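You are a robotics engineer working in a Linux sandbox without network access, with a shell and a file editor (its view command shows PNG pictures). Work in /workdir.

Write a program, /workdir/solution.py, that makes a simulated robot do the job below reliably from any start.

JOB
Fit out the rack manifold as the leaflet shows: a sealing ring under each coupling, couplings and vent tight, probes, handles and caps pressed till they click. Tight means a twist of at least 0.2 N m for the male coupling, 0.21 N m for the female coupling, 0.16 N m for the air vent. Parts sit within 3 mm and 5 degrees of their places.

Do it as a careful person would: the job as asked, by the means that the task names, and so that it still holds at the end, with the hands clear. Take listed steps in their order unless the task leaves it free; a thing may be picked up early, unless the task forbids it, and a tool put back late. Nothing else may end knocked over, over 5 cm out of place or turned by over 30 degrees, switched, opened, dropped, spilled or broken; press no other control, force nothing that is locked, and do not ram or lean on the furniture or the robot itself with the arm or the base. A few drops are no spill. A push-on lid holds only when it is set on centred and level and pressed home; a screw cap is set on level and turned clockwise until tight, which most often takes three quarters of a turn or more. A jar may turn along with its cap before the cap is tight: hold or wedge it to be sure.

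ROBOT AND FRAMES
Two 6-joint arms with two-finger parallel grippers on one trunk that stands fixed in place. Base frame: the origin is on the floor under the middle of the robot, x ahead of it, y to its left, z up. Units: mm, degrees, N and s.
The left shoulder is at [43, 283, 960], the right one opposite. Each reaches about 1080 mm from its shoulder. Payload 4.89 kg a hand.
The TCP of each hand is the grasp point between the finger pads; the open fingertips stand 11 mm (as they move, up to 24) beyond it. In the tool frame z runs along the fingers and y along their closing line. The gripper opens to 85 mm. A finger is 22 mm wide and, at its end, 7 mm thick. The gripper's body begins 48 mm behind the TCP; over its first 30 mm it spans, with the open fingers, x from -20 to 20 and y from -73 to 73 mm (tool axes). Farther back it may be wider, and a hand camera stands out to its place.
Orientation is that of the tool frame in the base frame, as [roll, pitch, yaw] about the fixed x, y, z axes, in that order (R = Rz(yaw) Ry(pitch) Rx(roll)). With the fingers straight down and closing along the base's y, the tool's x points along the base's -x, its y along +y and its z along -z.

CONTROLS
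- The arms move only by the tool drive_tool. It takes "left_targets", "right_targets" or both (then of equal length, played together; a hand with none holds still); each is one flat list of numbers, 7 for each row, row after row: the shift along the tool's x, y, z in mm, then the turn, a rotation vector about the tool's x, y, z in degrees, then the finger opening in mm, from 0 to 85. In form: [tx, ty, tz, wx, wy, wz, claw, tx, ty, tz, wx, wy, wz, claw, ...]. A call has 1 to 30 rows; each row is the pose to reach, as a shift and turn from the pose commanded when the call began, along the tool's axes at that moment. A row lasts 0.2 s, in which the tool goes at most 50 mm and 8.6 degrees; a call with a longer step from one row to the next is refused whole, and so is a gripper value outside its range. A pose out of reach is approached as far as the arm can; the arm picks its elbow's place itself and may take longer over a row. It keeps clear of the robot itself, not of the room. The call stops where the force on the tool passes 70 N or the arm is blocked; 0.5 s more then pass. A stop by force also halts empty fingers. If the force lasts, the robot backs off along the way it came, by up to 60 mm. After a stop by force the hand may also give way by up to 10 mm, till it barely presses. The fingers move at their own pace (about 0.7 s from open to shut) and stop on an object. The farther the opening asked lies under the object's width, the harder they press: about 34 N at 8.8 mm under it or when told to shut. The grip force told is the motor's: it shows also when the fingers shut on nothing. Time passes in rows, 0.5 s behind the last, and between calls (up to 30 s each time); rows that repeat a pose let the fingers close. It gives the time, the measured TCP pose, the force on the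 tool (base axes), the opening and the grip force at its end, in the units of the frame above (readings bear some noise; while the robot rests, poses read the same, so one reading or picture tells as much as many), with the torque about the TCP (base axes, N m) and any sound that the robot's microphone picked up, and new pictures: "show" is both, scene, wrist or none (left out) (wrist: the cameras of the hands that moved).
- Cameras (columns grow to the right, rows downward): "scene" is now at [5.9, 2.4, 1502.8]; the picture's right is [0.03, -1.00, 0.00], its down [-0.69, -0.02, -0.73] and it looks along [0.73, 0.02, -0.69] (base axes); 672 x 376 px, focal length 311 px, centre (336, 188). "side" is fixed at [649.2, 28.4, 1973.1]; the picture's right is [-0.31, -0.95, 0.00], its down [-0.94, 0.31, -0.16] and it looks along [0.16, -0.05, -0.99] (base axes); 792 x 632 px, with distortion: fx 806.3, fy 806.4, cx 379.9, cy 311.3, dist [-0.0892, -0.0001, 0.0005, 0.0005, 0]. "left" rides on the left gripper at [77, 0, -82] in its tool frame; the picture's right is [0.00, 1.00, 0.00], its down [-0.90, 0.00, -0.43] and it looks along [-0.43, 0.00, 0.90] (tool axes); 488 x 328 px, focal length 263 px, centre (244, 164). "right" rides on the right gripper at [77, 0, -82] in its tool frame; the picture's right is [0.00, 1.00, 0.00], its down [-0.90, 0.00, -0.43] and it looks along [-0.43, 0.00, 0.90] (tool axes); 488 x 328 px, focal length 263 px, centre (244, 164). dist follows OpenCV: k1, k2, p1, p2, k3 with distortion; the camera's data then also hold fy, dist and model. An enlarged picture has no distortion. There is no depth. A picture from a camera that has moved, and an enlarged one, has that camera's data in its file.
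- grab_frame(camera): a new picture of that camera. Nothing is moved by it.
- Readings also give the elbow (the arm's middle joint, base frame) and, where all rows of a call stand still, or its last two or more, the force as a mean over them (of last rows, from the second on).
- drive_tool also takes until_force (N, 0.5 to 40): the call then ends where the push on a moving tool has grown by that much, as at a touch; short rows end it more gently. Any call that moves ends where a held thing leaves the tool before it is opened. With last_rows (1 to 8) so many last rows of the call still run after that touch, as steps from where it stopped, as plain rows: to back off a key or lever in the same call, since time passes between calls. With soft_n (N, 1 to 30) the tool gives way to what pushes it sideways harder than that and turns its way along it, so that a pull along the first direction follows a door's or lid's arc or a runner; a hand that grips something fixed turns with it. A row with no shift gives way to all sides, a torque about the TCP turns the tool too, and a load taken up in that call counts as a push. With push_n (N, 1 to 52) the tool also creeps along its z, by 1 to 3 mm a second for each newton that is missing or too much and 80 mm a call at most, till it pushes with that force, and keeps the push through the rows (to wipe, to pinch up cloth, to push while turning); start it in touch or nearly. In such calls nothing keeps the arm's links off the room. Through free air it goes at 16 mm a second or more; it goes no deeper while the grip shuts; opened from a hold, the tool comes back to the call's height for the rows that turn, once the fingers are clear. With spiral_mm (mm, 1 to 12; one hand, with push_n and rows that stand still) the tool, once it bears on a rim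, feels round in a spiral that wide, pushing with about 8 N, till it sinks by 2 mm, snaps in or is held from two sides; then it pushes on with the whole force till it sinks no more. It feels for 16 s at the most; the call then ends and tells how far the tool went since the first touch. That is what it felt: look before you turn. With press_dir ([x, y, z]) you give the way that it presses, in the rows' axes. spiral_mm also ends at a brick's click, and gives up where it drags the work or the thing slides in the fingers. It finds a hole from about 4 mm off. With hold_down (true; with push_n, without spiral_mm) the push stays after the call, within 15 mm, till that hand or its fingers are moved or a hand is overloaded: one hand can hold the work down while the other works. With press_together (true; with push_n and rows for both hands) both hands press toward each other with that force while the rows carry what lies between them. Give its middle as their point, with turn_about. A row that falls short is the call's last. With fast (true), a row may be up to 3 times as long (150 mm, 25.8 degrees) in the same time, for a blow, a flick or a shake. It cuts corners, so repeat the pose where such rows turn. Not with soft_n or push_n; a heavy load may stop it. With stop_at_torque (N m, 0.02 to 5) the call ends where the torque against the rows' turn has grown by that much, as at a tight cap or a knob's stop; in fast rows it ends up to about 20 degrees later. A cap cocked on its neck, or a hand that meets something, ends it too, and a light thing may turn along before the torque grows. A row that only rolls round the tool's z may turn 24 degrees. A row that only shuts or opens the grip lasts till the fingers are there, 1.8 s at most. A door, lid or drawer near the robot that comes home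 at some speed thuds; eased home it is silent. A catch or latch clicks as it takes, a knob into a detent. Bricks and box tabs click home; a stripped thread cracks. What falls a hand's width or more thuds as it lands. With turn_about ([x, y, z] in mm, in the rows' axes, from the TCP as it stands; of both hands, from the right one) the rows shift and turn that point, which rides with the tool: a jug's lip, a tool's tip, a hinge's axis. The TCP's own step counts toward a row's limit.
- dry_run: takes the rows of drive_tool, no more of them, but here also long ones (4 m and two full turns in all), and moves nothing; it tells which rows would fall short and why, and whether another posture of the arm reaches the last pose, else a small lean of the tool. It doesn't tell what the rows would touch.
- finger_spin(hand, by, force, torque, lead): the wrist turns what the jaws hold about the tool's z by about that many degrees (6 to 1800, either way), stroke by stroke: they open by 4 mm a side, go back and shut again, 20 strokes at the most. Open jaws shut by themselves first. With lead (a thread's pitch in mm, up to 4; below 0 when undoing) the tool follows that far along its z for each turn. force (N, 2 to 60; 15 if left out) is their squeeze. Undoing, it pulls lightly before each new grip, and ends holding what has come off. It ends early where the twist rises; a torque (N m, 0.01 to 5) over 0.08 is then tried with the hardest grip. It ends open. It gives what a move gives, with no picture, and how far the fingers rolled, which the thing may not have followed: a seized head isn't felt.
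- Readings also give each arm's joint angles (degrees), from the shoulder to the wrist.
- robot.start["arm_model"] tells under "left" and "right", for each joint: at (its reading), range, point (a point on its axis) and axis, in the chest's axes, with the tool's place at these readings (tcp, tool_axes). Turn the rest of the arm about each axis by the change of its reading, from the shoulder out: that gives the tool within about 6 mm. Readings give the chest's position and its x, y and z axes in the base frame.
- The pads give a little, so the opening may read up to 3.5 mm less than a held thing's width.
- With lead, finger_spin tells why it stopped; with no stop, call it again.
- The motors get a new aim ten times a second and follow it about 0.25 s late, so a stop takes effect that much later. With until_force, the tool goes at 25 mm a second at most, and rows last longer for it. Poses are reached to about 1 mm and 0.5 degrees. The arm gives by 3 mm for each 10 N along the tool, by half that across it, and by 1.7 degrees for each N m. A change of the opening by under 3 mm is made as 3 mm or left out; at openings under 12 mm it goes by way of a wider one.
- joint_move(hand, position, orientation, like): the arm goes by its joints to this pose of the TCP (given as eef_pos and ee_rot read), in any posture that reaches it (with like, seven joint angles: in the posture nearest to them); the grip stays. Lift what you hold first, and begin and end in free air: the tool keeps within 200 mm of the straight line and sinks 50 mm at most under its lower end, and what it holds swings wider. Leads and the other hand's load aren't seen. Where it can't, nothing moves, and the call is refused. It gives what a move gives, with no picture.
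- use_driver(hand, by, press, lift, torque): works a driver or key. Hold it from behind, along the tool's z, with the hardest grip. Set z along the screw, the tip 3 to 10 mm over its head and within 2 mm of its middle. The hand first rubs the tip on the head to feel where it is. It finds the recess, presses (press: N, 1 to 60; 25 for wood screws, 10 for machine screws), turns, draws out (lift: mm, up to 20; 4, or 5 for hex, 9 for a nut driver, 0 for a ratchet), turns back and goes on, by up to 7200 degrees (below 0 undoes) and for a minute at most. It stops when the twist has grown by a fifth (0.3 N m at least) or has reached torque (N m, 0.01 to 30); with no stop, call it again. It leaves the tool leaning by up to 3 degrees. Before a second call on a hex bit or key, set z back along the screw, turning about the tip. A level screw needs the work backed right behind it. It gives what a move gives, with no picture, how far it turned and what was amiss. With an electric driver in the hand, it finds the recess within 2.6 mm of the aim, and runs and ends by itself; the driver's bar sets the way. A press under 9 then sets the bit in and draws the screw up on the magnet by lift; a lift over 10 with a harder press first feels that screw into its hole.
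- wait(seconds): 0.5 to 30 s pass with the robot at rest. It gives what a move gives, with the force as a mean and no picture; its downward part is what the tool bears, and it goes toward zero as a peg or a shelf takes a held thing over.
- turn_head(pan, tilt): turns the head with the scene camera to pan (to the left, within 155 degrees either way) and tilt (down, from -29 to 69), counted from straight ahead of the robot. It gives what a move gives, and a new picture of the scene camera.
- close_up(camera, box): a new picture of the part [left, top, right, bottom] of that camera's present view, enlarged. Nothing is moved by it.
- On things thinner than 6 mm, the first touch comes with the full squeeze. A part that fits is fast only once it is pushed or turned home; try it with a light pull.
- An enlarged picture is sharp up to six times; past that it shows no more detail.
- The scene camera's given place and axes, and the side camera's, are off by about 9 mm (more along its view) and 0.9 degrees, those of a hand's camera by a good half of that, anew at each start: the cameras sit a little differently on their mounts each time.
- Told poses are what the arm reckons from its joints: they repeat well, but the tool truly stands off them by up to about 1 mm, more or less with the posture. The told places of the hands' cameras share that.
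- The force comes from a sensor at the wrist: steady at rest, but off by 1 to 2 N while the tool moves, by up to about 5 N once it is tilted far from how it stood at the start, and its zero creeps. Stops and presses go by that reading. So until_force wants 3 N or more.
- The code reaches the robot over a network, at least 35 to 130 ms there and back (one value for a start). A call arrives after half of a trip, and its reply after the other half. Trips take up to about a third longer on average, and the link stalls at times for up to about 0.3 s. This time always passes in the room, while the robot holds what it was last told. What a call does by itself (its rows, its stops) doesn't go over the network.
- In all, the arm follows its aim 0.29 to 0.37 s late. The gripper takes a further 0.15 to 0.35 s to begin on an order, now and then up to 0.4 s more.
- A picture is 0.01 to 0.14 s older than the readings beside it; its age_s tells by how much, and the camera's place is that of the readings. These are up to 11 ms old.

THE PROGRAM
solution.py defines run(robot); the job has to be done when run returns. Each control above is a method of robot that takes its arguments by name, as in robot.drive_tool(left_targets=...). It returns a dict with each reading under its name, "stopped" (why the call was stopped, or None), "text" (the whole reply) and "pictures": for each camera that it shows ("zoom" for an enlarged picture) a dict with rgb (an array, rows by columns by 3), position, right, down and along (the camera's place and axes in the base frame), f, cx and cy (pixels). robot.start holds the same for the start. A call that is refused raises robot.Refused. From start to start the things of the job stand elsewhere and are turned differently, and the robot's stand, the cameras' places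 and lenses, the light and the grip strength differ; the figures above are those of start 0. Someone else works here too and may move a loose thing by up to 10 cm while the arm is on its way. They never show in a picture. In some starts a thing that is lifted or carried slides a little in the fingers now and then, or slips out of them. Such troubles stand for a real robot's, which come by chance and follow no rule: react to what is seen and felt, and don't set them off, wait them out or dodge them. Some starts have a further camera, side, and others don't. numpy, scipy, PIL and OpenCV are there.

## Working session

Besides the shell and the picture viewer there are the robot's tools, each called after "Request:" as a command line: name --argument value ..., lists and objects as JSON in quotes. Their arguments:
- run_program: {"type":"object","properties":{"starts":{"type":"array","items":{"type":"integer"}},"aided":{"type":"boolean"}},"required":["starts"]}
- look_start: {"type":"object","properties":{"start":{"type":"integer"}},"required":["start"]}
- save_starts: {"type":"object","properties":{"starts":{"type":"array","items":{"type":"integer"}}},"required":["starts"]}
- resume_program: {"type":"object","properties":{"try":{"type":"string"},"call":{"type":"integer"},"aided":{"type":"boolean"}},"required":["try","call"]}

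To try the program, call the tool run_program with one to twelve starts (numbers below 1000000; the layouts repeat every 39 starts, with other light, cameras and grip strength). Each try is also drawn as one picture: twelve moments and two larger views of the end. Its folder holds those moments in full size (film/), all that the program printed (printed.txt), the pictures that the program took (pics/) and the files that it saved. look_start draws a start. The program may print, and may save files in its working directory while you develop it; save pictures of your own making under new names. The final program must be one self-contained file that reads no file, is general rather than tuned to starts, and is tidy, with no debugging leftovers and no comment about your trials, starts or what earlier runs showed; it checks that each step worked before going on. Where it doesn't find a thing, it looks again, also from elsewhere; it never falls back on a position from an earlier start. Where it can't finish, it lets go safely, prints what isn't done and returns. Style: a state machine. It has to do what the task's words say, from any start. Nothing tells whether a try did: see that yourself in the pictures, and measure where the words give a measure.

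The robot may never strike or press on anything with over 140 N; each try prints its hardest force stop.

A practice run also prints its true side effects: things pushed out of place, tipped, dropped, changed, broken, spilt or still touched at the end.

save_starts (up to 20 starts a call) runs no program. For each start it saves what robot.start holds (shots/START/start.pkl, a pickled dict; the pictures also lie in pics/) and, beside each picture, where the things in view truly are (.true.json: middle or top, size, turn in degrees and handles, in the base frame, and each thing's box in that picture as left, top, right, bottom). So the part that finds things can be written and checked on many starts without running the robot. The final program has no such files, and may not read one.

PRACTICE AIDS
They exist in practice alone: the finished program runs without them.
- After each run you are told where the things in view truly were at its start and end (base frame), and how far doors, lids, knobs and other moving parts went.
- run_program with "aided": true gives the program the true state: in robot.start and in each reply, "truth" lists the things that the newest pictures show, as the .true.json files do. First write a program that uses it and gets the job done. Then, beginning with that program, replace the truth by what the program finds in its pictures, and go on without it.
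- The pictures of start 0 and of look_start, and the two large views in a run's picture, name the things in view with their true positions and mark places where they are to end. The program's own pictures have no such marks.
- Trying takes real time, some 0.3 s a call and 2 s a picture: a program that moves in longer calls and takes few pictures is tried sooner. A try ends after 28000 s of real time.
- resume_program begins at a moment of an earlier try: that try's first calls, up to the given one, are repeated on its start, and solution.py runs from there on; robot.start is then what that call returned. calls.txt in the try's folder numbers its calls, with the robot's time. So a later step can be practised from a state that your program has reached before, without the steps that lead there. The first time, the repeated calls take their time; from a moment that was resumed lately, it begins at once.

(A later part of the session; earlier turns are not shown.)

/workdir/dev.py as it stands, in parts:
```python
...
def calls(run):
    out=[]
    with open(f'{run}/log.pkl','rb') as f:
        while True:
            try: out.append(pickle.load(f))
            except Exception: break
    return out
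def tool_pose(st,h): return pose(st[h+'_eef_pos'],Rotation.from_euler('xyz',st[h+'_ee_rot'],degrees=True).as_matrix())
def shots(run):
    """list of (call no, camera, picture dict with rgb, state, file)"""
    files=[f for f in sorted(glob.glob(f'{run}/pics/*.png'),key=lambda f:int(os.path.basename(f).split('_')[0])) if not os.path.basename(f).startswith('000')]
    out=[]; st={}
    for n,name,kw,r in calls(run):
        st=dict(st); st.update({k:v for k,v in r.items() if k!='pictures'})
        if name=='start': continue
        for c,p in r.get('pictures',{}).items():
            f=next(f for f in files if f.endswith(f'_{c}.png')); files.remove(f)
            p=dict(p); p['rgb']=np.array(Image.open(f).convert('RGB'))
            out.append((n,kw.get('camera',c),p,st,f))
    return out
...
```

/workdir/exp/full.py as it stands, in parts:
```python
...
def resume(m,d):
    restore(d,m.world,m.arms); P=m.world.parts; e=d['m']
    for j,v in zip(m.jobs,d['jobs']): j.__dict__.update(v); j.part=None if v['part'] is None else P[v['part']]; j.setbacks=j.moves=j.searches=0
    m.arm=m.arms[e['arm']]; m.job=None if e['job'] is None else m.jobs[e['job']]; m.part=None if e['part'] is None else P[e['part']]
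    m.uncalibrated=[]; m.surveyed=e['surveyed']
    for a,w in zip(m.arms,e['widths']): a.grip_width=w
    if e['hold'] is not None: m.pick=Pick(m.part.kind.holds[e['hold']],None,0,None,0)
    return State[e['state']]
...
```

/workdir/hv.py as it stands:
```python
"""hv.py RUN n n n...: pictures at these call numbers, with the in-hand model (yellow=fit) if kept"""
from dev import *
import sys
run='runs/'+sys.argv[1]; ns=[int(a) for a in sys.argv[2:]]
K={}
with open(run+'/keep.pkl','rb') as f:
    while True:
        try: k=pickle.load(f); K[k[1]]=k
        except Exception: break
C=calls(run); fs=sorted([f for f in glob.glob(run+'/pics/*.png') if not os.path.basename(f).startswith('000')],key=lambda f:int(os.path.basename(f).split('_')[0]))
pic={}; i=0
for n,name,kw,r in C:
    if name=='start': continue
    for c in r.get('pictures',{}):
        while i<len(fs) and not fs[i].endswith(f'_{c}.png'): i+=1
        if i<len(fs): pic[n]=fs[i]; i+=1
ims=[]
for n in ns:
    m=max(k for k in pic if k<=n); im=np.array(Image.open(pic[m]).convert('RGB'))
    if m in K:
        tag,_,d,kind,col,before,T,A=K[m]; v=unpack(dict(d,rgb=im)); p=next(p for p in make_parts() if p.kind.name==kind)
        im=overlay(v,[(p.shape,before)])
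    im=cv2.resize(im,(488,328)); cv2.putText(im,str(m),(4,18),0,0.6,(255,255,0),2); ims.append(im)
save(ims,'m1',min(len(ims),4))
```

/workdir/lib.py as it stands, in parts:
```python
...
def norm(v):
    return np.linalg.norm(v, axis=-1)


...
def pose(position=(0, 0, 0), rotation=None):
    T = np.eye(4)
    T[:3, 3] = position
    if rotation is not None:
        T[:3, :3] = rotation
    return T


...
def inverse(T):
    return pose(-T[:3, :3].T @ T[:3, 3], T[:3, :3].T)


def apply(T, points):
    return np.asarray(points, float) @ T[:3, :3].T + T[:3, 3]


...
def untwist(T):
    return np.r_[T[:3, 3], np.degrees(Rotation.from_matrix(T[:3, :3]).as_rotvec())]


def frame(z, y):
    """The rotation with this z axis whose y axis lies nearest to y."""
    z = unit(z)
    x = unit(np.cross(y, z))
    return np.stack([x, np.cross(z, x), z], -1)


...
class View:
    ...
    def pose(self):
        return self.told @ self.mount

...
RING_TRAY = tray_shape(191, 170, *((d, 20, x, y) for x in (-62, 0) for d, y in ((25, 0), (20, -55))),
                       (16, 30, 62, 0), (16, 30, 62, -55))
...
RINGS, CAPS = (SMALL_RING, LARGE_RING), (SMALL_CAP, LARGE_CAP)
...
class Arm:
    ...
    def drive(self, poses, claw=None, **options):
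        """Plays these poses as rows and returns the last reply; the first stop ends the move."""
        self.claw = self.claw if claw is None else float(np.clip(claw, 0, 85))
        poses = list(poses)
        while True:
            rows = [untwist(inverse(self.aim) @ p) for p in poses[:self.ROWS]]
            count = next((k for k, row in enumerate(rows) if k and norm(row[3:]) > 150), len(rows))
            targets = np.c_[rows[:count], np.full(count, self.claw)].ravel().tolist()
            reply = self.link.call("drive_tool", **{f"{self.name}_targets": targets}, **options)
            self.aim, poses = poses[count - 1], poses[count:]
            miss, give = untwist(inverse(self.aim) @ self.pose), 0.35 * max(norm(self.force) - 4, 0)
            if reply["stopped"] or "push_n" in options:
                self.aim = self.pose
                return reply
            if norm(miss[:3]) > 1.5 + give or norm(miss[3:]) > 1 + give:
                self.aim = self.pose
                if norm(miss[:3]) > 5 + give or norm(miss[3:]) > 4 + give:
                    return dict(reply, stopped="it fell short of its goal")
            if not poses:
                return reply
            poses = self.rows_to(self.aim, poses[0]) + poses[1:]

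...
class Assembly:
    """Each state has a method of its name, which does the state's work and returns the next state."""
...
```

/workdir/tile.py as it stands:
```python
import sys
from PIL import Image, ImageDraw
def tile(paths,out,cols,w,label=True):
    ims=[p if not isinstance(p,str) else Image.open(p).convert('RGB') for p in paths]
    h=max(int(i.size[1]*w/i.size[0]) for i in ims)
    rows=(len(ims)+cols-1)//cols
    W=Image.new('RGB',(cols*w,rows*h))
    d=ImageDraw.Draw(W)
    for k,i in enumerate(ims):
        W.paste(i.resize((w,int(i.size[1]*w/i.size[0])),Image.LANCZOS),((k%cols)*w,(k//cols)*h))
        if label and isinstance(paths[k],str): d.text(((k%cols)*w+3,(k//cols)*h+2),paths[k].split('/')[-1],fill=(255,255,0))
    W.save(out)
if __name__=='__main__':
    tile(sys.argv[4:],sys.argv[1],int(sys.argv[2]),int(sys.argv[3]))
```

```bash
cd /workdir && cat > t10.py <<'E'
from dev import *
import sys
C=calls('runs/019_start6')
skip=lambda k:k.startswith(('left_','right_','chest','head','clock','text','pictures','truth','real'))
for n,name,kw,r in C:
    if n in (220,221,222,223,224,225,2328,2329,2330,2331):
        h='left' if 'left_targets' in kw else 'right'
        print(n,name,np.array(kw.get(h+'_targets',[0]*7)[-7:]),{k:v for k,v in kw.items() if 'targets' not in k},r.get(h+'_eef_pos'),r.get(h+'_ft_force'),{k:v for k,v in r.items() if not skip(k)})
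import collections,re
cnt=collections.Counter()
for run in ('0','6','8','15'):
  for n,name,kw,r in calls('runs/019_start'+run):
    if r.get('stopped'): cnt[re.sub(r'[\d.]+','#',r['stopped']).replace('left hand','H').replace('right hand','H')]+=1
    for k in r:
        if not skip(k): cnt['key '+k]+=1
for k,v in cnt.items(): print(v,k)
E
python3 t10.py
```

```text
220 drive_tool [-3.07 -0.48 59.6  -0.1  -0.4   0.26 54.  ] {'until_force': 7} [659.1, 62.1, 786.7] [0.3, 0.3, 0.5] {'stopped': None, "right joints allow a turn about the tool's z of": [120.0, -220.0]}
221 drive_tool [ 0.  0.  0.  0.  0.  0. 26.] {} [659.2, 60.9, 786.7] [0.1, 0.6, 0.3] {'stopped': None, "right joints allow a turn about the tool's z of": [120.0, -220.0]}
222 drive_tool [104.    -9.22   0.     0.     0.     0.    26.  ] {'until_force': 35} [564.5, 89.3, 787.1] [13.9, -3.5, -0.6] {'stopped': None, "right joints allow a turn about the tool's z of": [110.0, -230.0]}
223 drive_tool [ 0.  0.  0.  0.  0.  0. 54.] {} [564.5, 89.4, 787.1] [0.3, 0.2, 0.2] {'stopped': None, "right joints allow a turn about the tool's z of": [110.0, -230.0]}
224 drive_tool [ -0.57   0.11 -65.     0.     0.     0.    54.  ] {} [559.7, 91.5, 851.8] [0.3, 0.4, -0.1] {'stopped': None, "right joints allow a turn about the tool's z of": [110.0, -230.0]}
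225 drive_tool [-113.97 -700.85 -156.25   -0.14    0.18  -22.2    85.  ] {} [404.7, -601.5, 1007.5] [0.3, 0.9, 0.1] {'stopped': None, "right joints allow a turn about the tool's z of": [220.0, -120.0]}
2328 drive_tool [ 0.  0. 28.  0.  0.  0.  0.] {'until_force': 4} [643.8, 146.2, 844.5] [-1.5, -0.1, 1.3] {'stopped': "stopped in row 13 (left hand): the force on the tool changed by as much as was asked; the commanded pose now lies on the row's line, as far along as the tool got", "left joints allow a turn about the tool's z of": [150.0, -190.0], 'stopped in row 13 (left hand)': "the force on the tool changed by as much as was asked; the commanded pose now lies on the row's line, as far along as the tool got"}
2329 drive_tool [0. 0. 0. 0. 0. 0. 0.] {'push_n': 15} [643.8, 146.3, 843.3] [-4.9, 1.6, 16.3] {'stopped': None, "left joints allow a turn about the tool's z of": [150.0, -190.0], 'heard': 'snap'}
2330 drive_tool [ 0.02  0.01 -6.    0.    0.    0.    0.  ] {} [643.5, 146.2, 843.4] [-0.3, 0.5, 2.9] {'stopped': None, "left joints allow a turn about the tool's z of": [150.0, -190.0]}
2331 drive_tool [  0.09   0.09 -50.     0.     0.     0.     0.  ] {'until_force': 20} [643.6, 146.3, 892.6] [-0.9, -0.1, 0.2] {'stopped': None, "left joints allow a turn about the tool's z of": [150.0, -190.0]}
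7176 key stopped
4 key arm_model
2069 key left joints allow a turn about the tool's z of
13 key 2.76 times; it has an f, cx and cy of its own
42 key 1.29 times; it has an f, cx and cy of its own
2 key 4.42 times; it has an f, cx and cy of its own
3 key 3.87 times; it has an f, cx and cy of its own
2 key 4.38 times; it has an f, cx and cy of its own
1 key 3.86 times; it has an f, cx and cy of its own
1 key 5.97 times; it has an f, cx and cy of its own
1 key 4.37 times; it has an f, cx and cy of its own
1 key 4.16 times; it has an f, cx and cy of its own
1 key 3.68 times; it has an f, cx and cy of its own
1 key 5.32 times; it has an f, cx and cy of its own
27 key 6.00 times; it has an f, cx and cy of its own
1 key 5.30 times; it has an f, cx and cy of its own
4 key 5.67 times; it has an f, cx and cy of its own
1 key 5.18 times; it has an f, cx and cy of its own
1 key 5.70 times; it has an f, cx and cy of its own
1 key 5.02 times; it has an f, cx and cy of its own
1 key 4.90 times; it has an f, cx and cy of its own
1 key 5.39 times; it has an f, cx and cy of its own
1 key 5.27 times; it has an f, cx and cy of its own
1 key 5.07 times; it has an f, cx and cy of its own
4 key 4.29 times; it has an f, cx and cy of its own
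3 key 4.33 times; it has an f, cx and cy of its own
1 key 3.62 times; it has an f, cx and cy of its own
13 key 5.99 times; it has an f, cx and cy of its own
134 stopped in row # (H): the force on the tool changed by as much as was asked; the commanded pose now lies on the row's line, as far along as the tool got
2 key stopped in row 12 (left hand)
1676 key right joints allow a turn about the tool's z of
3 key 4.85 times; it has an f, cx and cy of its own
2 key 5.57 times; it has an f, cx and cy of its own
2 key 3.88 times; it has an f, cx and cy of its own
1 key 4.41 times; it has an f, cx and cy of its own
1 key 5.26 times; it has an f, cx and cy of its own
1 key 4.81 times; it has an f, cx and cy of its own
3 key 4.31 times; it has an f, cx and cy of its own
5 key 3.98 times; it has an f, cx and cy of its own
2 key 5.13 times; it has an f, cx and cy of its own
1 key 4.05 times; it has an f, cx and cy of its own
1 key 4.92 times; it has an f, cx and cy of its own
2 key 4.64 times; it has an f, cx and cy of its own
3 key 4.73 times; it has an f, cx and cy of its own
2 key stopped in row 12 (right hand)
268 key 1.30 times; it has an f, cx and cy of its own
78 key 1.35 times; it has an f, cx and cy of its own
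72 key 1.34 times; it has an f, cx and cy of its own
56 key 1.39 times; it has an f, cx and cy of its own
57 key 1.36 times; it has an f, cx and cy of its own
45 key 1.33 times; it has an f, cx and cy of its own
738 key taken
196 key 2.37 times; it has an f, cx and cy of its own
26 key 2.40 times; it has an f, cx and cy of its own
90 key 2.44 times; it has an f, cx and cy of its own
24 key 2.59 times; it has an f, cx and cy of its own
74 key 2.43 times; it has an f, cx and cy of its own
19 key 2.35 times; it has an f, cx and cy of its own
25 key 2.30 times; it has an f, cx and cy of its own
4 key 2.09 times; it has an f, cx and cy of its own
5 key 1.79 times; it has an f, cx and cy of its own
64 key 2.36 times; it has an f, cx and cy of its own
29 key 2.42 times; it has an f, cx and cy of its own
1 key 2.72 times; it has an f, cx and cy of its own
34 key 2.45 times; it has an f, cx and cy of its own
66 key 2.47 times; it has an f, cx and cy of its own
24 key 2.39 times; it has an f, cx and cy of its own
2 key 2.68 times; it has an f, cx and cy of its own
79 key 2.54 times; it has an f, cx and cy of its own
2 key 2.77 times; it has an f, cx and cy of its own
21 key 2.57 times; it has an f, cx and cy of its own
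8 key 2.64 times; it has an f, cx and cy of its own
12 key 2.33 times; it has an f, cx and cy of its own
29 key 2.46 times; it has an f, cx and cy of its own
5 key 2.12 times; it has an f, cx and cy of its own
99 key 2.38 times; it has an f, cx and cy of its own
15 key 2.31 times; it has an f, cx and cy of its own
19 key 2.26 times; it has an f, cx and cy of its own
7 key 2.11 times; it has an f, cx and cy of its own
8 key 2.22 times; it has an f, cx and cy of its own
4 key 4.00 times; it has an f, cx and cy of its own
6 key 3.83 times; it has an f, cx and cy of its own
2 key 4.18 times; it has an f, cx and cy of its own
2 key 4.19 times; it has an f, cx and cy of its own
3 key 4.02 times; it has an f, cx and cy of its own
3 key 3.70 times; it has an f, cx and cy of its own
3 key 3.47 times; it has an f, cx and cy of its own
1 key 3.97 times; it has an f, cx and cy of its own
3 key 3.99 times; it has an f, cx and cy of its own
1 key 3.69 times; it has an f, cx and cy of its own
2 key 3.45 times; it has an f, cx and cy of its own
2 key 3.73 times; it has an f, cx and cy of its own
14 key 2.32 times; it has an f, cx and cy of its own
7 key 1.93 times; it has an f, cx and cy of its own
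6 key stopped in row 9 (right hand)
7 key 2.51 times; it has an f, cx and cy of its own
15 key stopped in row 8 (right hand)
9 key 2.18 times; it has an f, cx and cy of its own
4 key 4.03 times; it has an f, cx and cy of its own
4 key 2.19 times; it has an f, cx and cy of its own
9 key 2.20 times; it has an f, cx and cy of its own
10 key stopped in row 7 (left hand)
77 key 2.55 times; it has an f, cx and cy of its own
6 stopped in row # (H): the held thing left the tool; the commanded pose is now the measured one
3 key stopped in row 5 (left hand)
6 key stopped in row 9 (left hand)
24 key 2.48 times; it has an f, cx and cy of its own
4 key 4.17 times; it has an f, cx and cy of its own
4 key stopped in row 11 (left hand)
21 stopped in row # (H): it sank and bears again, or is held from two sides; the commanded pose is now the measured one
10 key the left tool went since the first touch
12 key stopped in row 2 (left hand)
18 key fingers rolled
18 key strokes
11 the twist at the wrist rose to the torque asked for
4 key stopped in row 15 (left hand)
1 key 2.86 times; it has an f, cx and cy of its own
2 key 2.81 times; it has an f, cx and cy of its own
10 key 2.00 times; it has an f, cx and cy of its own
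16 key 2.60 times; it has an f, cx and cy of its own
7 key stopped in row 5 (right hand)
2 key 2.50 times; it has an f, cx and cy of its own
2 key 4.13 times; it has an f, cx and cy of its own
6 key 2.13 times; it has an f, cx and cy of its own
13 key the right tool went since the first touch
34 key stopped in row 2 (right hand)
5 key stopped in row 15 (right hand)
1 key 2.73 times; it has an f, cx and cy of its own
3 key 2.82 times; it has an f, cx and cy of its own
3 key 1.97 times; it has an f, cx and cy of its own
3 key stopped in row 10 (left hand)
14 key stopped in row 8 (left hand)
1 key 3.85 times; it has an f, cx and cy of its own
11 key 2.01 times; it has an f, cx and cy of its own
2 key stopped in row 16 (left hand)
20 key 2.56 times; it has an f, cx and cy of its own
10 key 2.63 times; it has an f, cx and cy of its own
1 key 3.71 times; it has an f, cx and cy of its own
2 key 1.94 times; it has an f, cx and cy of its own
2 key stopped in row 16 (right hand)
3 key 2.75 times; it has an f, cx and cy of its own
9 key 2.02 times; it has an f, cx and cy of its own
1 key 1.88 times; it has an f, cx and cy of its own
1 key 1.89 times; it has an f, cx and cy of its own
9 key 2.34 times; it has an f, cx and cy of its own
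8 key 1.95 times; it has an f, cx and cy of its own
2 key 4.91 times; it has an f, cx and cy of its own
2 key stopped in row 13 (right hand)
1 key 5.47 times; it has an f, cx and cy of its own
5 key stopped in row 10 (right hand)
8 key stopped in row 11 (right hand)
17 key heard
1 key stopped in row 6 (right hand)
4 key 2.94 times; it has an f, cx and cy of its own
1 key 3.03 times; it has an f, cx and cy of its own
4 key 2.10 times; it has an f, cx and cy of its own
3 key 1.92 times; it has an f, cx and cy of its own
7 key 2.21 times; it has an f, cx and cy of its own
25 key 2.25 times; it has an f, cx and cy of its own
6 key 5.52 times; it has an f, cx and cy of its own
2 key 5.65 times; it has an f, cx and cy of its own
47 key 1.40 times; it has an f, cx and cy of its own
21 key 2.53 times; it has an f, cx and cy of its own
2 key 5.45 times; it has an f, cx and cy of its own
3 key 5.94 times; it has an f, cx and cy of its own
1 key stopped in row 17 (right hand)
12 key 2.24 times; it has an f, cx and cy of its own
2 key 5.68 times; it has an f, cx and cy of its own
3 key 5.46 times; it has an f, cx and cy of its own
3 key 1.28 times; it has an f, cx and cy of its own
18 key 2.49 times; it has an f, cx and cy of its own
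2 key 5.77 times; it has an f, cx and cy of its own
4 key stopped in row 7 (right hand)
1 key 5.74 times; it has an f, cx and cy of its own
1 key 5.72 times; it has an f, cx and cy of its own
18 key 1.31 times; it has an f, cx and cy of its own
2 key 5.89 times; it has an f, cx and cy of its own
2 key 5.50 times; it has an f, cx and cy of its own
4 key 5.51 times; it has an f, cx and cy of its own
1 key 5.69 times; it has an f, cx and cy of its own
7 key 2.91 times; it has an f, cx and cy of its own
2 key 1.32 times; it has an f, cx and cy of its own
10 key 2.70 times; it has an f, cx and cy of its own
14 key 2.23 times; it has an f, cx and cy of its own
3 key 3.44 times; it has an f, cx and cy of its own
1 key 3.41 times; it has an f, cx and cy of its own
2 key stopped in row 20 (left hand)
6 key stopped in row 14 (left hand)
4 key stopped in row 6 (left hand)
2 key 2.89 times; it has an f, cx and cy of its own
1 key 2.98 times; it has an f, cx and cy of its own
17 key 2.61 times; it has an f, cx and cy of its own
4 key 3.30 times; it has an f, cx and cy of its own
9 key 3.02 times; it has an f, cx and cy of its own
1 key 2.99 times; it has an f, cx and cy of its own
2 key 3.74 times; it has an f, cx and cy of its own
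3 key 3.42 times; it has an f, cx and cy of its own
2 key 3.76 times; it has an f, cx and cy of its own
4 key 3.51 times; it has an f, cx and cy of its own
4 key 3.56 times; it has an f, cx and cy of its own
1 key stopped in row 24 (left hand)
2 key 4.48 times; it has an f, cx and cy of its own
1 key 3.65 times; it has an f, cx and cy of its own
3 key 3.38 times; it has an f, cx and cy of its own
1 key 3.31 times; it has an f, cx and cy of its own
1 key 3.29 times; it has an f, cx and cy of its own
4 key 2.95 times; it has an f, cx and cy of its own
2 key 3.55 times; it has an f, cx and cy of its own
6 key stopped in row 14 (right hand)
3 key stopped in row 4 (right hand)
1 key 3.23 times; it has an f, cx and cy of its own
4 key 2.96 times; it has an f, cx and cy of its own
4 key 3.48 times; it has an f, cx and cy of its own
3 key 4.04 times; it has an f, cx and cy of its own
2 key 3.75 times; it has an f, cx and cy of its own
1 key 4.06 times; it has an f, cx and cy of its own
1 key 4.23 times; it has an f, cx and cy of its own
2 key 4.20 times; it has an f, cx and cy of its own
3 key 3.93 times; it has an f, cx and cy of its own
2 key 5.10 times; it has an f, cx and cy of its own
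2 key 5.61 times; it has an f, cx and cy of its own
2 key 5.79 times; it has an f, cx and cy of its own
2 key 5.16 times; it has an f, cx and cy of its own
1 key 5.23 times; it has an f, cx and cy of its own
1 key 4.36 times; it has an f, cx and cy of its own
3 key 5.21 times; it has an f, cx and cy of its own
3 key 4.46 times; it has an f, cx and cy of its own
3 key 3.80 times; it has an f, cx and cy of its own
1 key 3.95 times; it has an f, cx and cy of its own
2 key 4.47 times; it has an f, cx and cy of its own
2 key 3.84 times; it has an f, cx and cy of its own
1 key 4.10 times; it has an f, cx and cy of its own
1 key 5.81 times; it has an f, cx and cy of its own
2 key 5.14 times; it has an f, cx and cy of its own
1 key 4.99 times; it has an f, cx and cy of its own
1 key 5.56 times; it has an f, cx and cy of its own
2 key 4.95 times; it has an f, cx and cy of its own
3 key 4.76 times; it has an f, cx and cy of its own
1 key 4.79 times; it has an f, cx and cy of its own
2 key 4.71 times; it has an f, cx and cy of its own
1 key 4.08 times; it has an f, cx and cy of its own
1 key 3.36 times; it has an f, cx and cy of its own
1 key 5.73 times; it has an f, cx and cy of its own
15 key 2.52 times; it has an f, cx and cy of its own
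5 key 2.66 times; it has an f, cx and cy of its own
6 key 2.69 times; it has an f, cx and cy of its own
10 key 2.15 times; it has an f, cx and cy of its own
8 key 2.27 times; it has an f, cx and cy of its own
5 key 2.62 times; it has an f, cx and cy of its own
6 key 2.28 times; it has an f, cx and cy of its own
16 key 2.92 times; it has an f, cx and cy of its own
15 key 2.65 times; it has an f, cx and cy of its own
13 key 2.29 times; it has an f, cx and cy of its own
1 key 3.60 times; it has an f, cx and cy of its own
6 key 2.14 times; it has an f, cx and cy of its own
3 key 2.17 times; it has an f, cx and cy of its own
6 key 2.58 times; it has an f, cx and cy of its own
5 key 2.67 times; it has an f, cx and cy of its own
5 key 2.79 times; it has an f, cx and cy of its own
12 key 2.41 times; it has an f, cx and cy of its own
1 key 1.78 times; it has an f, cx and cy of its own
1 key 1.74 times; it has an f, cx and cy of its own
1 key 1.75 times; it has an f, cx and cy of its own
2 key 1.82 times; it has an f, cx and cy of its own
2 key 4.89 times; it has an f, cx and cy of its own
14 key 2.05 times; it has an f, cx and cy of its own
2 key 5.49 times; it has an f, cx and cy of its own
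3 key 2.83 times; it has an f, cx and cy of its own
4 key 2.06 times; it has an f, cx and cy of its own
2 key 5.63 times; it has an f, cx and cy of its own
2 key 5.90 times; it has an f, cx and cy of its own
2 key 5.48 times; it has an f, cx and cy of its own
1 key 5.64 times; it has an f, cx and cy of its own
2 key 5.92 times; it has an f, cx and cy of its own
1 key 5.95 times; it has an f, cx and cy of its own
1 key 5.91 times; it has an f, cx and cy of its own
1 key 5.93 times; it has an f, cx and cy of its own
3 key 2.04 times; it has an f, cx and cy of its own
1 key 3.33 times; it has an f, cx and cy of its own
5 key stopped in row 13 (left hand)
4 key 2.90 times; it has an f, cx and cy of its own
4 key 2.08 times; it has an f, cx and cy of its own
1 key stopped in row 4 (left hand)
2 key 4.39 times; it has an f, cx and cy of its own
2 key 3.91 times; it has an f, cx and cy of its own
1 key 4.40 times; it has an f, cx and cy of its own
1 key 5.37 times; it has an f, cx and cy of its own
2 key 3.52 times; it has an f, cx and cy of its own
1 key 5.08 times; it has an f, cx and cy of its own
1 key 4.98 times; it has an f, cx and cy of its own
2 key 5.43 times; it has an f, cx and cy of its own
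3 key 4.87 times; it has an f, cx and cy of its own
1 key 4.65 times; it has an f, cx and cy of its own
1 key 5.05 times; it has an f, cx and cy of its own
2 key 4.78 times; it has an f, cx and cy of its own
1 key 4.69 times; it has an f, cx and cy of its own
2 key 4.07 times; it has an f, cx and cy of its own
1 key 3.77 times; it has an f, cx and cy of its own
1 key 5.04 times; it has an f, cx and cy of its own
1 key 5.84 times; it has an f, cx and cy of its own
1 key 3.81 times; it has an f, cx and cy of its own
1 key 5.80 times; it has an f, cx and cy of its own
1 key 5.54 times; it has an f, cx and cy of its own
1 key 4.25 times; it has an f, cx and cy of its own
1 key 4.35 times; it has an f, cx and cy of its own
3 key 2.78 times; it has an f, cx and cy of its own
1 key 3.78 times; it has an f, cx and cy of its own
2 key 2.16 times; it has an f, cx and cy of its own
3 key 4.30 times; it has an f, cx and cy of its own
1 key 4.26 times; it has an f, cx and cy of its own
2 key 2.85 times; it has an f, cx and cy of its own
1 key 2.74 times; it has an f, cx and cy of its own
2 key 1.71 times; it has an f, cx and cy of its own
1 key 2.93 times; it has an f, cx and cy of its own
2 key 1.98 times; it has an f, cx and cy of its own
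1 key stopped in row 3 (left hand)
1 key 2.88 times; it has an f, cx and cy of its own
4 key 3.11 times; it has an f, cx and cy of its own
1 key 3.43 times; it has an f, cx and cy of its own
2 key 3.10 times; it has an f, cx and cy of its own
1 key 3.32 times; it has an f, cx and cy of its own
1 key 4.50 times; it has an f, cx and cy of its own
1 key 4.44 times; it has an f, cx and cy of its own
1 key 3.50 times; it has an f, cx and cy of its own
2 key 5.87 times; it has an f, cx and cy of its own
1 key 5.06 times; it has an f, cx and cy of its own
1 key 4.61 times; it has an f, cx and cy of its own
1 key 4.84 times; it has an f, cx and cy of its own
1 key 5.00 times; it has an f, cx and cy of its own
1 key 5.58 times; it has an f, cx and cy of its own
1 key 4.43 times; it has an f, cx and cy of its own
1 key 4.83 times; it has an f, cx and cy of its own
1 key 3.57 times; it has an f, cx and cy of its own
1 key 3.94 times; it has an f, cx and cy of its own
1 key 5.59 times; it has an f, cx and cy of its own
1 key 4.28 times; it has an f, cx and cy of its own
1 key 4.15 times; it has an f, cx and cy of its own
2 key 3.79 times; it has an f, cx and cy of its own
1 key 4.32 times; it has an f, cx and cy of its own
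2 key 3.54 times; it has an f, cx and cy of its own
2 key 3.21 times; it has an f, cx and cy of its own
2 key 3.22 times; it has an f, cx and cy of its own
1 key 2.80 times; it has an f, cx and cy of its own
2 key 1.76 times; it has an f, cx and cy of its own
1 key 3.82 times; it has an f, cx and cy of its own
1 key 1.77 times; it has an f, cx and cy of its own
20 stopped in row # (H): the force on the tool passed its limit at # N (the readings are from after the stop); the commanded pose is now the measured one
54 key stops so far
2 key 1.73 times; it has an f, cx and cy of its own
```

```bash
cd /workdir
cat > t10.py <<'E'
from dev import *
C=calls('runs/019_start0')
in_tool={h:inverse(tool_pose(C[0][3],h))@pose(C[0][3]['pictures'][h]['position'],frame(C[0][3]['pictures'][h]['along'],C[0][3]['pictures'][h]['down'])) for h in ('left','right')}
shown=0
for i,(n,name,kw,r) in enumerate(C[:900]):
    if name=='drive_tool' and all(C[i+k][1] in('close_up','grab_frame') for k in range(1,5)):
        h='left' if 'left_targets' in kw else 'right'
        rows=np.array(kw[h+'_targets']).reshape(-1,7)
        P=[tool_pose(r,h)]; t=[r['clock']]; ages=[]
        for k in range(1,5):
            p=list(C[i+k][3]['pictures'].values())[0]
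            P.append(pose(p['position'],frame(p['along'],p['down']))@inverse(in_tool[h])); ages.append(p.get('age_s')); t.append(C[i+k][3].get('clock',np.nan))
        print(n,'last steps',norm(np.diff(rows[-4:,:3],axis=0)).round(),np.array([norm(p[:3,3]-P[-1][:3,3]) for p in P[:-1]]),'deg',np.array([norm(untwist(inverse(p)@P[-1])[3:]) for p in P[:3]]),np.array(t)-t[0],ages[:2])
        shown+=1
        if shown>14: break
E
python3 t10.py
```

```text
7 last steps [0.] [0.31 0.14 0.11 0.  ] deg [0.07 0.03 0.01] [ 0. nan nan nan nan] [0.022, 0.027]
22 last steps [2. 2. 0.] [1.03 0.16 0.09 0.09] deg [0.14 0.04 0.02] [ 0. nan nan nan nan] [0.03, 0.023]
27 last steps [24. 29.  0.] [0.73 0.33 0.37 0.15] deg [0.12 0.03 0.03] [ 0. nan nan nan nan] [0.048, 0.027]
34 last steps [1. 0.] [0.52 0.07 0.02 0.  ] deg [0.08 0.04 0.02] [ 0. nan nan nan nan] [0.022, 0.035]
52 last steps [0.] [0.6  0.1  0.1  0.15] deg [0.14 0.02 0.01] [ 0. nan nan nan nan] [0.033, 0.039]
58 last steps [4. 4. 0.] [2.92 0.08 0.02 0.  ] deg [0.16 0.04 0.01] [ 0. nan nan nan nan] [0.022, 0.021]
72 last steps [24. 29.  0.] [1.88 0.17 0.12 0.09] deg [0.1  0.05 0.02] [ 0. nan nan nan nan] [0.027, 0.04]
79 last steps [1. 0.] [2.44 0.12 0.03 0.01] deg [0.06 0.03 0.02] [ 0. nan nan nan nan] [0.035, 0.028]
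135 last steps [28. 29.  0.] [0.82 0.2  0.11 0.02] deg [0.1  0.06 0.03] [ 0. nan nan nan nan] [0.041, 0.047]
141 last steps [13. 15.  0.] [1.18 0.29 0.14 0.02] deg [0.12 0.04 0.02] [ 0. nan nan nan nan] [0.044, 0.027]
148 last steps [0.] [4.08 0.28 0.11 0.01] deg [0.16 0.04 0.01] [ 0. nan nan nan nan] [0.033, 0.039]
157 last steps [30. 30.  0.] [3.19 0.41 0.15 0.1 ] deg [0.11 0.05 0.01] [ 0. nan nan nan nan] [0.042, 0.038]
163 last steps [16. 17.  0.] [2.44 0.19 0.14 0.09] deg [0.16 0.04 0.02] [ 0. nan nan nan nan] [0.032, 0.039]
169 last steps [44. 45.  0.] [0.34 0.22 0.15 0.09] deg [0.13 0.05 0.01] [ 0. nan nan nan nan] [0.04, 0.033]
175 last steps [33. 35.  0.] [0.61 0.45 0.08 0.09] deg [0.08 0.06 0.02] [ 0. nan nan nan nan] [0.027, 0.043]
```

```bash
cd /workdir && grep -h "calibrated" runs/019_start*/debug.txt | cut -c1-170; sed -n 1,400p runs/019_start8/debug.txt | grep -i "ring" | head -34 | cut -c1-170; python3 - <<'E'
from dev import *
for s in (8,):
    T={}
    for n,name,kw,r in calls(f'runs/019_start{s}')[:200]:
        for t in r.get('truth',[]):
            if 'ring' in t['name'] or 'manif' in t['name']: T[t['name']]=(t['centre'],t.get('tilt'),t.get('yaw'))
    print(T)
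E
```

```text
  46 calibrated left 25 miss 0.13 [ -0.7    2.06 -11.49  -0.58  -0.2   -0.14] level 740.4 [790.63  17.79 740.37] -90.13
  88 calibrated right 25 miss 0.18 [-5.18 -0.39 -7.33 -0.08 -0.29 -0.43] level 740.2 [790.32  19.58 740.16] -90.02
  42 calibrated left 24 miss 0.12 [-3.32  5.01 -1.04  0.08  0.36  0.27] level 739.9 [790.02  67.68 739.87] -90.13
  85 calibrated right 25 miss 0.18 [ 2.54 -4.1   4.45 -0.01 -0.56 -0.34] level 740.5 [790.48  69.99 740.47] -90.09
  42 calibrated left 22 miss 0.18 [-4.2  -0.44  1.51  0.41  0.05  0.35] level 740.0 [812.49  44.82 739.97] -21.79
  86 calibrated right 25 miss 0.20 [ 4.91 -1.99 -0.68  0.5   0.2  -0.  ] level 739.7 [812.68  46.12 739.66] -21.76
  45 calibrated left 26 miss 0.09 [-2.35 -0.53  0.6   0.31  0.19  0.22] level 740.0 [811.33 -26.   739.97] -85.95
  90 calibrated right 25 miss 0.21 [-3.47  0.44  4.    0.06  0.45  0.18] level 738.6 [809.29 -27.27 738.56] -85.81
 137   identify [834.7  250.39 764.57] [('orange large ring', np.float64(0.79), np.float64(0.99))]
 137   identify [775.05 254.31 764.57] [('orange large ring', np.float64(0.75), np.float64(0.91))]
 137   rest orange large ring [ 0.86  0.17 -1.74] lean 2.5 q 0.79 -> 0.67 False
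 137   rest orange large ring [ 0.57  0.06 -2.09] lean 2.0 q 0.75 -> 0.64 False
 149   identify [832.28 197.98 764.57] [('green small ring', np.float64(0.83), np.float64(0.98))]
 149   identify [771.3  199.98 764.57] [('green small ring', np.float64(0.74), np.float64(0.93))]
 149   rest orange large ring [ 1.13  0.61 -3.01] lean 3.1 q 0.85 -> 0.65 False
 149   rest orange large ring [ 1.27  0.25 -2.17] lean 3.0 q 0.87 -> 0.67 False
 149   rest green small ring [ 1.2  -0.53 -2.51] lean 4.5 q 0.83 -> 0.62 False
 149   rest green small ring [ 0.67 -0.61 -3.37] lean 1.4 q 0.74 -> 0.59 False
 203     green small ring (array([772.5, 199.6, 763.3]), array([-0.02,  0.01,  1.  ]), 0.74)
 203     orange large ring (array([774.3, 254.2, 763. ]), array([-0.04, -0.03,  1.  ]), 0.85)
 203     green small ring (array([834.2, 197.5, 762.5]), array([-0.08,  0.02,  1.  ]), 0.83)
 203     orange large ring (array([836.5, 252.2, 762.2]), array([-0.05, -0.02,  1.  ]), 0.87)
 203 LOCATE left green small ring on the return bar t=220 real=181
 213   rest green small ring [-0.26  0.15 -3.54] lean 1.0 q 0.73 -> 0.62 False
 213   rest orange large ring [-0.39  1.59 -2.93] lean 3.8 q 0.86 -> 0.69 False
 213   rest green small ring [ 0.63  0.22 -2.88] lean 5.0 q 0.74 -> 0.61 False
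 213   rest orange large ring [ 0.84  0.87 -2.35] lean 3.6 q 0.82 -> 0.70 False
 213   located green small ring (array([834.68, 196.75, 762.86]), array([-0.09, -0.02,  1.  ]), 0.74)
 215   pre-grasp green small ring q 0.97 seen 1.00 moved 0.4 turn 1.8
 221   grip green small ring width 22.0 of 24.4 force 0.0 tilt 5 cost 0.2 patch on pad [ 0.   0.  -2.1] F [0.2 0.4 0.3]
 223 SETBACK FIT green small ring on the return bar | the fingers did not close on the green small ring
 223 LOCATE left green small ring on the return bar t=240 real=194
 233   gone green small ring [834.68 196.75 762.86] q 0.02 was 0.74
 233   identify [846.83 200.8  764.57] [('green small ring', np.float64(0.83), np.float64(0.96))]
 233   rest green small ring [-0.47  0.48 -2.44] lean 2.9 q 0.74 -> 0.62 False
 233   rest orange large ring [-0.31  0.43 -1.23] lean 4.4 q 0.82 -> 0.70 False
 233   rest orange large ring [-0.9   0.96 -2.5 ] lean 3.5 q 0.82 -> 0.69 False
 233   located green small ring (array([844.18, 202.51, 758.72]), array([0.5 , 0.22, 0.84]), 0.83)
 243   rest green small ring [-0.46 -0.38 -3.58] lean 2.9 q 0.78 -> 0.65 False
 243   rest orange large ring [-0.65  0.46 -3.66] lean 4.9 q 0.78 -> 0.60 False
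 243   rest orange large ring [ 1.01  0.26 -3.06] lean 3.5 q 0.76 -> 0.65 False
 243 SETBACK PLAN green small ring on the return bar | there is no way to get at what is needed for the green small ring on the return bar
{'rack manifold': ([811.0, -27.0, 777.0], 0, -86.0), 'small sealing ring': ([835.0, 197.0, 761.0], 0, -92.0), 'large sealing ring': ([837.0, 252.0, 761.0], 0, -92.0)}
```

```bash
cd /workdir && cat t2.py | head -40; python3 hv.py 019_start8 206 207 211 215 && python3 -c "
from dev import *
for n,name,kw,r in calls('runs/019_start8')[203:216]: print(n,name,kw.get('box') and np.round(kw['box']))"
```

```text
from dev import *
import sys,lib,time
exec(open('exp/devtools.py').read())
class Stub:
    def __init__(s,n): s.start=pickle.load(open(f'/workdir/shots/{n%39}/start.pkl','rb'))
def load(run,key='after'):
    d=pickle.load(open(f'runs/{run}/survey.pkl','rb')); W=World(); link=Link(Stub(int(run.split('start')[1]))); arms=Arm(link,'left',W),Arm(link,'right',W)
    restore(d[key],W,arms); return d,W,arms
def show(W):
    for p in W.parts: print(p.name, None if p.pose is None else (p.middle, p.pose[:3,2], round(float(p.quality),2)))
if __name__=='__main__':
  for run in [a for a in sys.argv[1:] if a[0]!='-']:
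    d,W,arms=load(run)
    for p in W.parts:
        if p.kind in RINGS or p.pose is None or (p.pose[2,2]>0.99): continue
        a=arms[int(p.middle[1]<W.manifold.middle[1])]; t=time.time(); k=plan_move(a,p,p.kind is not PROBE)
        if k is not None and '-a' not in sys.argv: continue
        if k is None: k=plan_move(a,p,False); print('LAY',end=' ')
        if k is None: print(p.name,'NONE',time.time()-t); continue
        T=p.pose@k.grip
        print(p.name,'w',k.hold.width,'open',k.opening,'cost %.1f'%k.cost,'tilt %.0f'%angle_between(T[:3,2],-EZ),'lean %.0f'%angle_between(k.grip[:3,2],-EZ),'cam z %.1f'%T[2,0],'way',k.way_out,'tip',apply(k.grip,(0,0,finger_tip(k.hold.width))),'%.1fs'%(time.time()-t))
203 close_up [148.  86. 340. 215.]
204 drive_tool None
205 grab_frame None
206 close_up [ 63.  29. 268. 167.]
207 close_up [  3.  62. 212. 203.]
208 close_up [113.  95. 296. 218.]
209 drive_tool None
210 grab_frame None
211 close_up [ 63.  30. 268. 168.]
212 close_up [ 44.  87. 234. 215.]
213 close_up [126.  71. 329. 208.]
214 drive_tool None
215 close_up [190. 122. 320. 209.]
```

View /workdir/pics/m1.png

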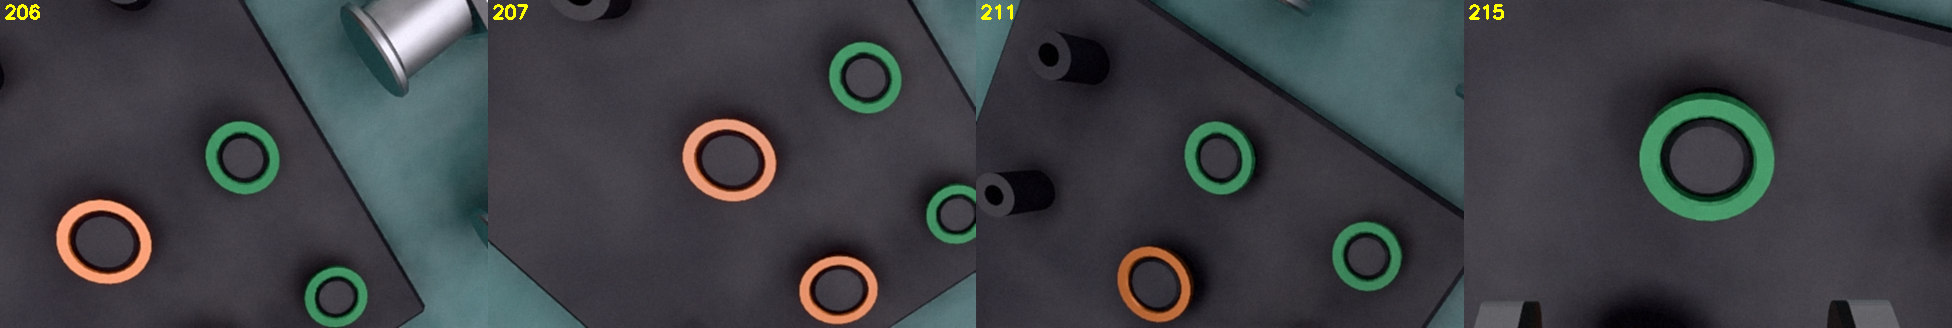

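```bash
cd /workdir && grep -h "examine" runs/019_start*/debug.txt | cut -c1-140 | awk '{print}' | head -50; grep -B12 "534 SETBACK" runs/019_start15/debug.txt | cut -c1-170; python3 hv.py 019_start15 532 534 && cp pics/m1.png pics/m2.png && python3 hv.py 019_start0 958 960 1558 1560 && python3 tile.py pics/m3.png 1 1500 pics/m2.png pics/m1.png
```

```text
 526   examine red male coupling on the return bar q 0.72 [-0.07 -0.67  1.25] lean 1.4 yaw 32.2
 616   examine blue male coupling on the supply bar q 0.77 [-0.35  0.55  0.39] lean 0.7 yaw 1.3
 713   examine red female coupling on the return bar q 0.57 [-1.27 -2.91 -0.21] lean 0.9 yaw -3.0
 780   examine blue female coupling on the supply bar q 0.63 [ 0.59 -0.51 -1.63] lean 0.7 yaw 32.0
 888   examine brass air vent on the return bar q 0.41 [ 0.62 -0.32  0.2 ] lean 0.4 yaw 39.8
 960   examine white probe on the return bar q 0.25 [-3.66  1.37 -1.31] lean 4.7 yaw -0.8
1560   examine white probe on the supply bar q 0.21 [-5.6  -5.34 -0.42] lean 5.9 yaw -1.6
2071   examine red handle on the return bar q 0.62 [-0.16  0.73  1.59] lean 1.3 yaw -0.8
2143   examine blue handle on the supply bar q 0.57 [-0.11 -0.42  0.61] lean 0.4 yaw -2.0
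2216   examine red small cap on the return bar q 0.71 [ 0.94 -0.92 -0.92] lean 8.6 yaw 1.3
2262   examine blue small cap on the supply bar q 0.69 [-0.59 -0.04 -0.14] lean 6.4 yaw 3.6
2306   examine red large cap on the return bar q 0.88 [ 0.02 -0.22  0.79] lean 0.6 yaw 3.5
2376   examine blue large cap on the supply bar q 0.86 [-0.2  -0.15  0.41] lean 0.6 yaw 0.8
 407   examine red male coupling on the return bar q 0.76 [-0.36  0.55  0.68] lean 0.3 yaw 36.6
 472   examine blue male coupling on the supply bar q 0.78 [-0.04 -0.94  0.97] lean 0.5 yaw 7.5
 534   examine red female coupling on the return bar q 0.62 [ 3.58 -3.14  0.22] lean 1.0 yaw 27.9
1526   examine brass air vent on the return bar q 0.66 [0.02 0.5  0.01] lean 2.0 yaw 42.3
1566   examine white probe on the return bar q 0.30 [-6.23  1.56  3.26] lean 5.3 yaw 1.4
2252   examine white probe on the supply bar q 0.43 [ 0.52 -0.2   0.67] lean 0.4 yaw -0.9
2335   examine red handle on the return bar q 0.56 [-0.04  0.19  1.9 ] lean 1.2 yaw 1.8
2349   examine red handle on the return bar q 0.55 [-0.13  0.09  1.03] lean 0.9 yaw 1.4
2445   examine blue handle on the supply bar q 0.66 [0.01 0.03 1.62] lean 2.4 yaw -1.3
1288   examine blue male coupling on the supply bar q 0.73 [-0.26 -0.94  0.2 ] lean 0.9 yaw 30.2
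1347   examine brass air vent on the return bar q 0.60 [0.13 0.39 0.36] lean 1.7 yaw 22.7
1420   examine white probe on the return bar q 0.57 [-0.12  0.76 -0.33] lean 0.3 yaw -1.5
1464   examine white probe on the supply bar q 0.36 [ 2.15 -0.62  3.18] lean 3.0 yaw -0.7
1559   examine red handle on the return bar q 0.66 [ 0.13 -0.15  2.57] lean 0.5 yaw -2.2
1647   examine blue handle on the supply bar q 0.68 [ 0.37 -0.11  2.73] lean 3.7 yaw 0.3
1722   examine blue small cap on the supply bar q 0.67 [ 1.    0.04 -1.67] lean 6.7 yaw 3.7
 515   place red female coupling on the return bar [-0.37 -0.71  0.  ] q 0.47
 515   ring [-0.19  0.65  0.  ] q 0.71
 517   in hand red female coupling q 0.46 (0.31) open 28.4 shift 1.8 [ 1.23  0.27 -0.02] axis [ 0.61 -0.28  0.07]
 521   lowered red female coupling on the return bar left 7.8 of 8.5 [-0.48 -0.69] F [ 0.2  0.2 -0.6]
 522   spiral None
 522   lowered red female coupling on the return bar left 4.0 of 8.5 [-3.88 -3.39] F [4.7 2.8 8.6]
 522 SCREW right  t=780 real=747
 523   spin None 950.0 6 dz -1.4 open 42.9
 524   spin the twist at the wrist rose to the torque asked for 106.0 3 dz 0.3 open 44.0
 529   top red female coupling on the return bar proud 0.4
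 530 CHECK right red female coupling on the return bar t=880 real=879
 534   examine red female coupling on the return bar q 0.62 [ 3.58 -3.14  0.22] lean 1.0 yaw 27.9
 534 SETBACK CHECK red female coupling on the return bar | the red female coupling on the return bar does not sit in its place
```

View /workdir/pics/m3.png

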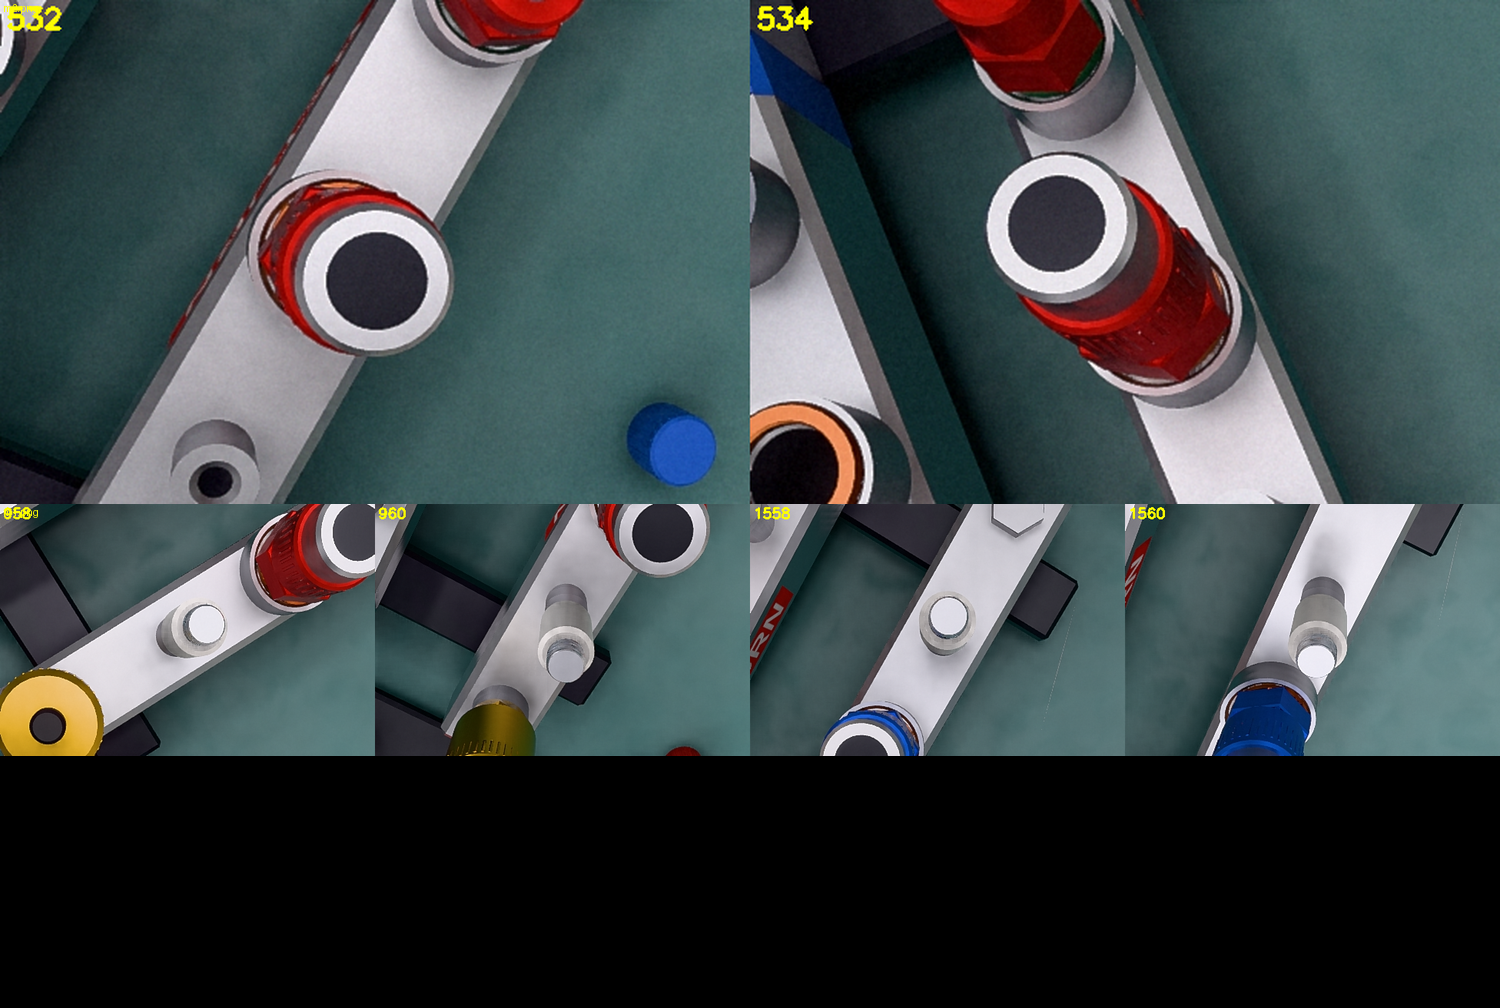

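```bash
cd /workdir && cat > t2.py <<'E'
from dev import *
import sys,lib,time
exec(open('exp/devtools.py').read())
class Stub:
    def __init__(s,n): s.start=pickle.load(open(f'/workdir/shots/{n%39}/start.pkl','rb'))
def load(run,n=None):
    """machine restored at the last saved state at or before call n"""
    ns=sorted(int(os.path.basename(f)[:-4]) for f in glob.glob(f'runs/{run}/states/*.pkl')); k=max(x for x in ns if n is None or x<=n)
    d=pickle.load(open(f'runs/{run}/states/{k}.pkl','rb')); m=Assembly(Stub(int(run.split('start')[1]))); g={}; exec(open('exp/full.py').read(),globals()); resume(m,d); return m
def show(W):
    for p in W.parts: print(p.name, None if p.pose is None else (p.middle, p.pose[:3,2], round(float(p.quality),2)))
E
python3 - <<'E'
from t2 import *
for run,n in (('019_start0',250),('019_start6',212),('019_start8',204),('019_start15',215)):
    m=load(run,n); W=m.world; tray=[f for f in W.fixtures if f.shape is RING_TRAY][0]
    print(run,[ (p.colour[0],apply(inverse(tray.pose),p.middle).round(1)) for p in W.parts if p.kind in RINGS and p.pose is not None])
E
sed -n 1,700p runs/019_start8/debug.txt | grep -A3 "located orange" | head -8 | cut -c1-170;  grep "located" runs/019_start6/debug.txt | head -8 | cut -c1-150
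```

```text
019_start0 [('g', array([-59.1, -56.3,  22.2])), ('o', array([-59.5,  -1.9,  21.4])), ('g', array([  47.7, -295.8,   66.4])), ('o', array([ 2.3, -1.7, 21.4]))]
 595   located orange large ring (array([836.23, 252.22, 762.61]), array([-0.06, -0.01,  1.  ]), 0.77)
 595 PLAN left  t=584 real=463
 595   moves left None None
 595   moves right None None
--
 619   located orange large ring (array([836.03, 252.  , 762.56]), array([-0.05, -0.02,  1.  ]), 0.76)
 619 PLAN left  t=597 real=475
 619   moves left None None
 235   located green small ring (array([775.06, 311.56, 766.45]), array([-0.32,  0.18,  0.93]), 0.6)
 308   located green small ring (array([775.17, 312.01, 765.22]), array([-0.14,  0.28,  0.95]), 0.64)
 338   located green small ring (array([775.52, 312.42, 763.2 ]), array([0.07, 0.27, 0.96]), 0.74)
 368   located green small ring (array([775.69, 312.17, 763.03]), array([0.18, 0.19, 0.97]), 0.74)
 441   located green small ring (array([775.98, 311.2 , 762.3 ]), array([ 0.24, -0.02,  0.97]), 0.72)
 458   located green small ring (array([773.69, 316.98, 758.32]), array([-0.15,  0.56,  0.81]), 0.8)
 488   located green small ring (array([773.84, 316.95, 758.99]), array([-0.15,  0.59,  0.79]), 0.85)
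 518   located green small ring (array([773.72, 316.87, 758.28]), array([-0.15,  0.59,  0.8 ]), 0.82)Traceback (most recent call last):
  File "<stdin>", line 3, in <module>
IndexError: list index out of range
```

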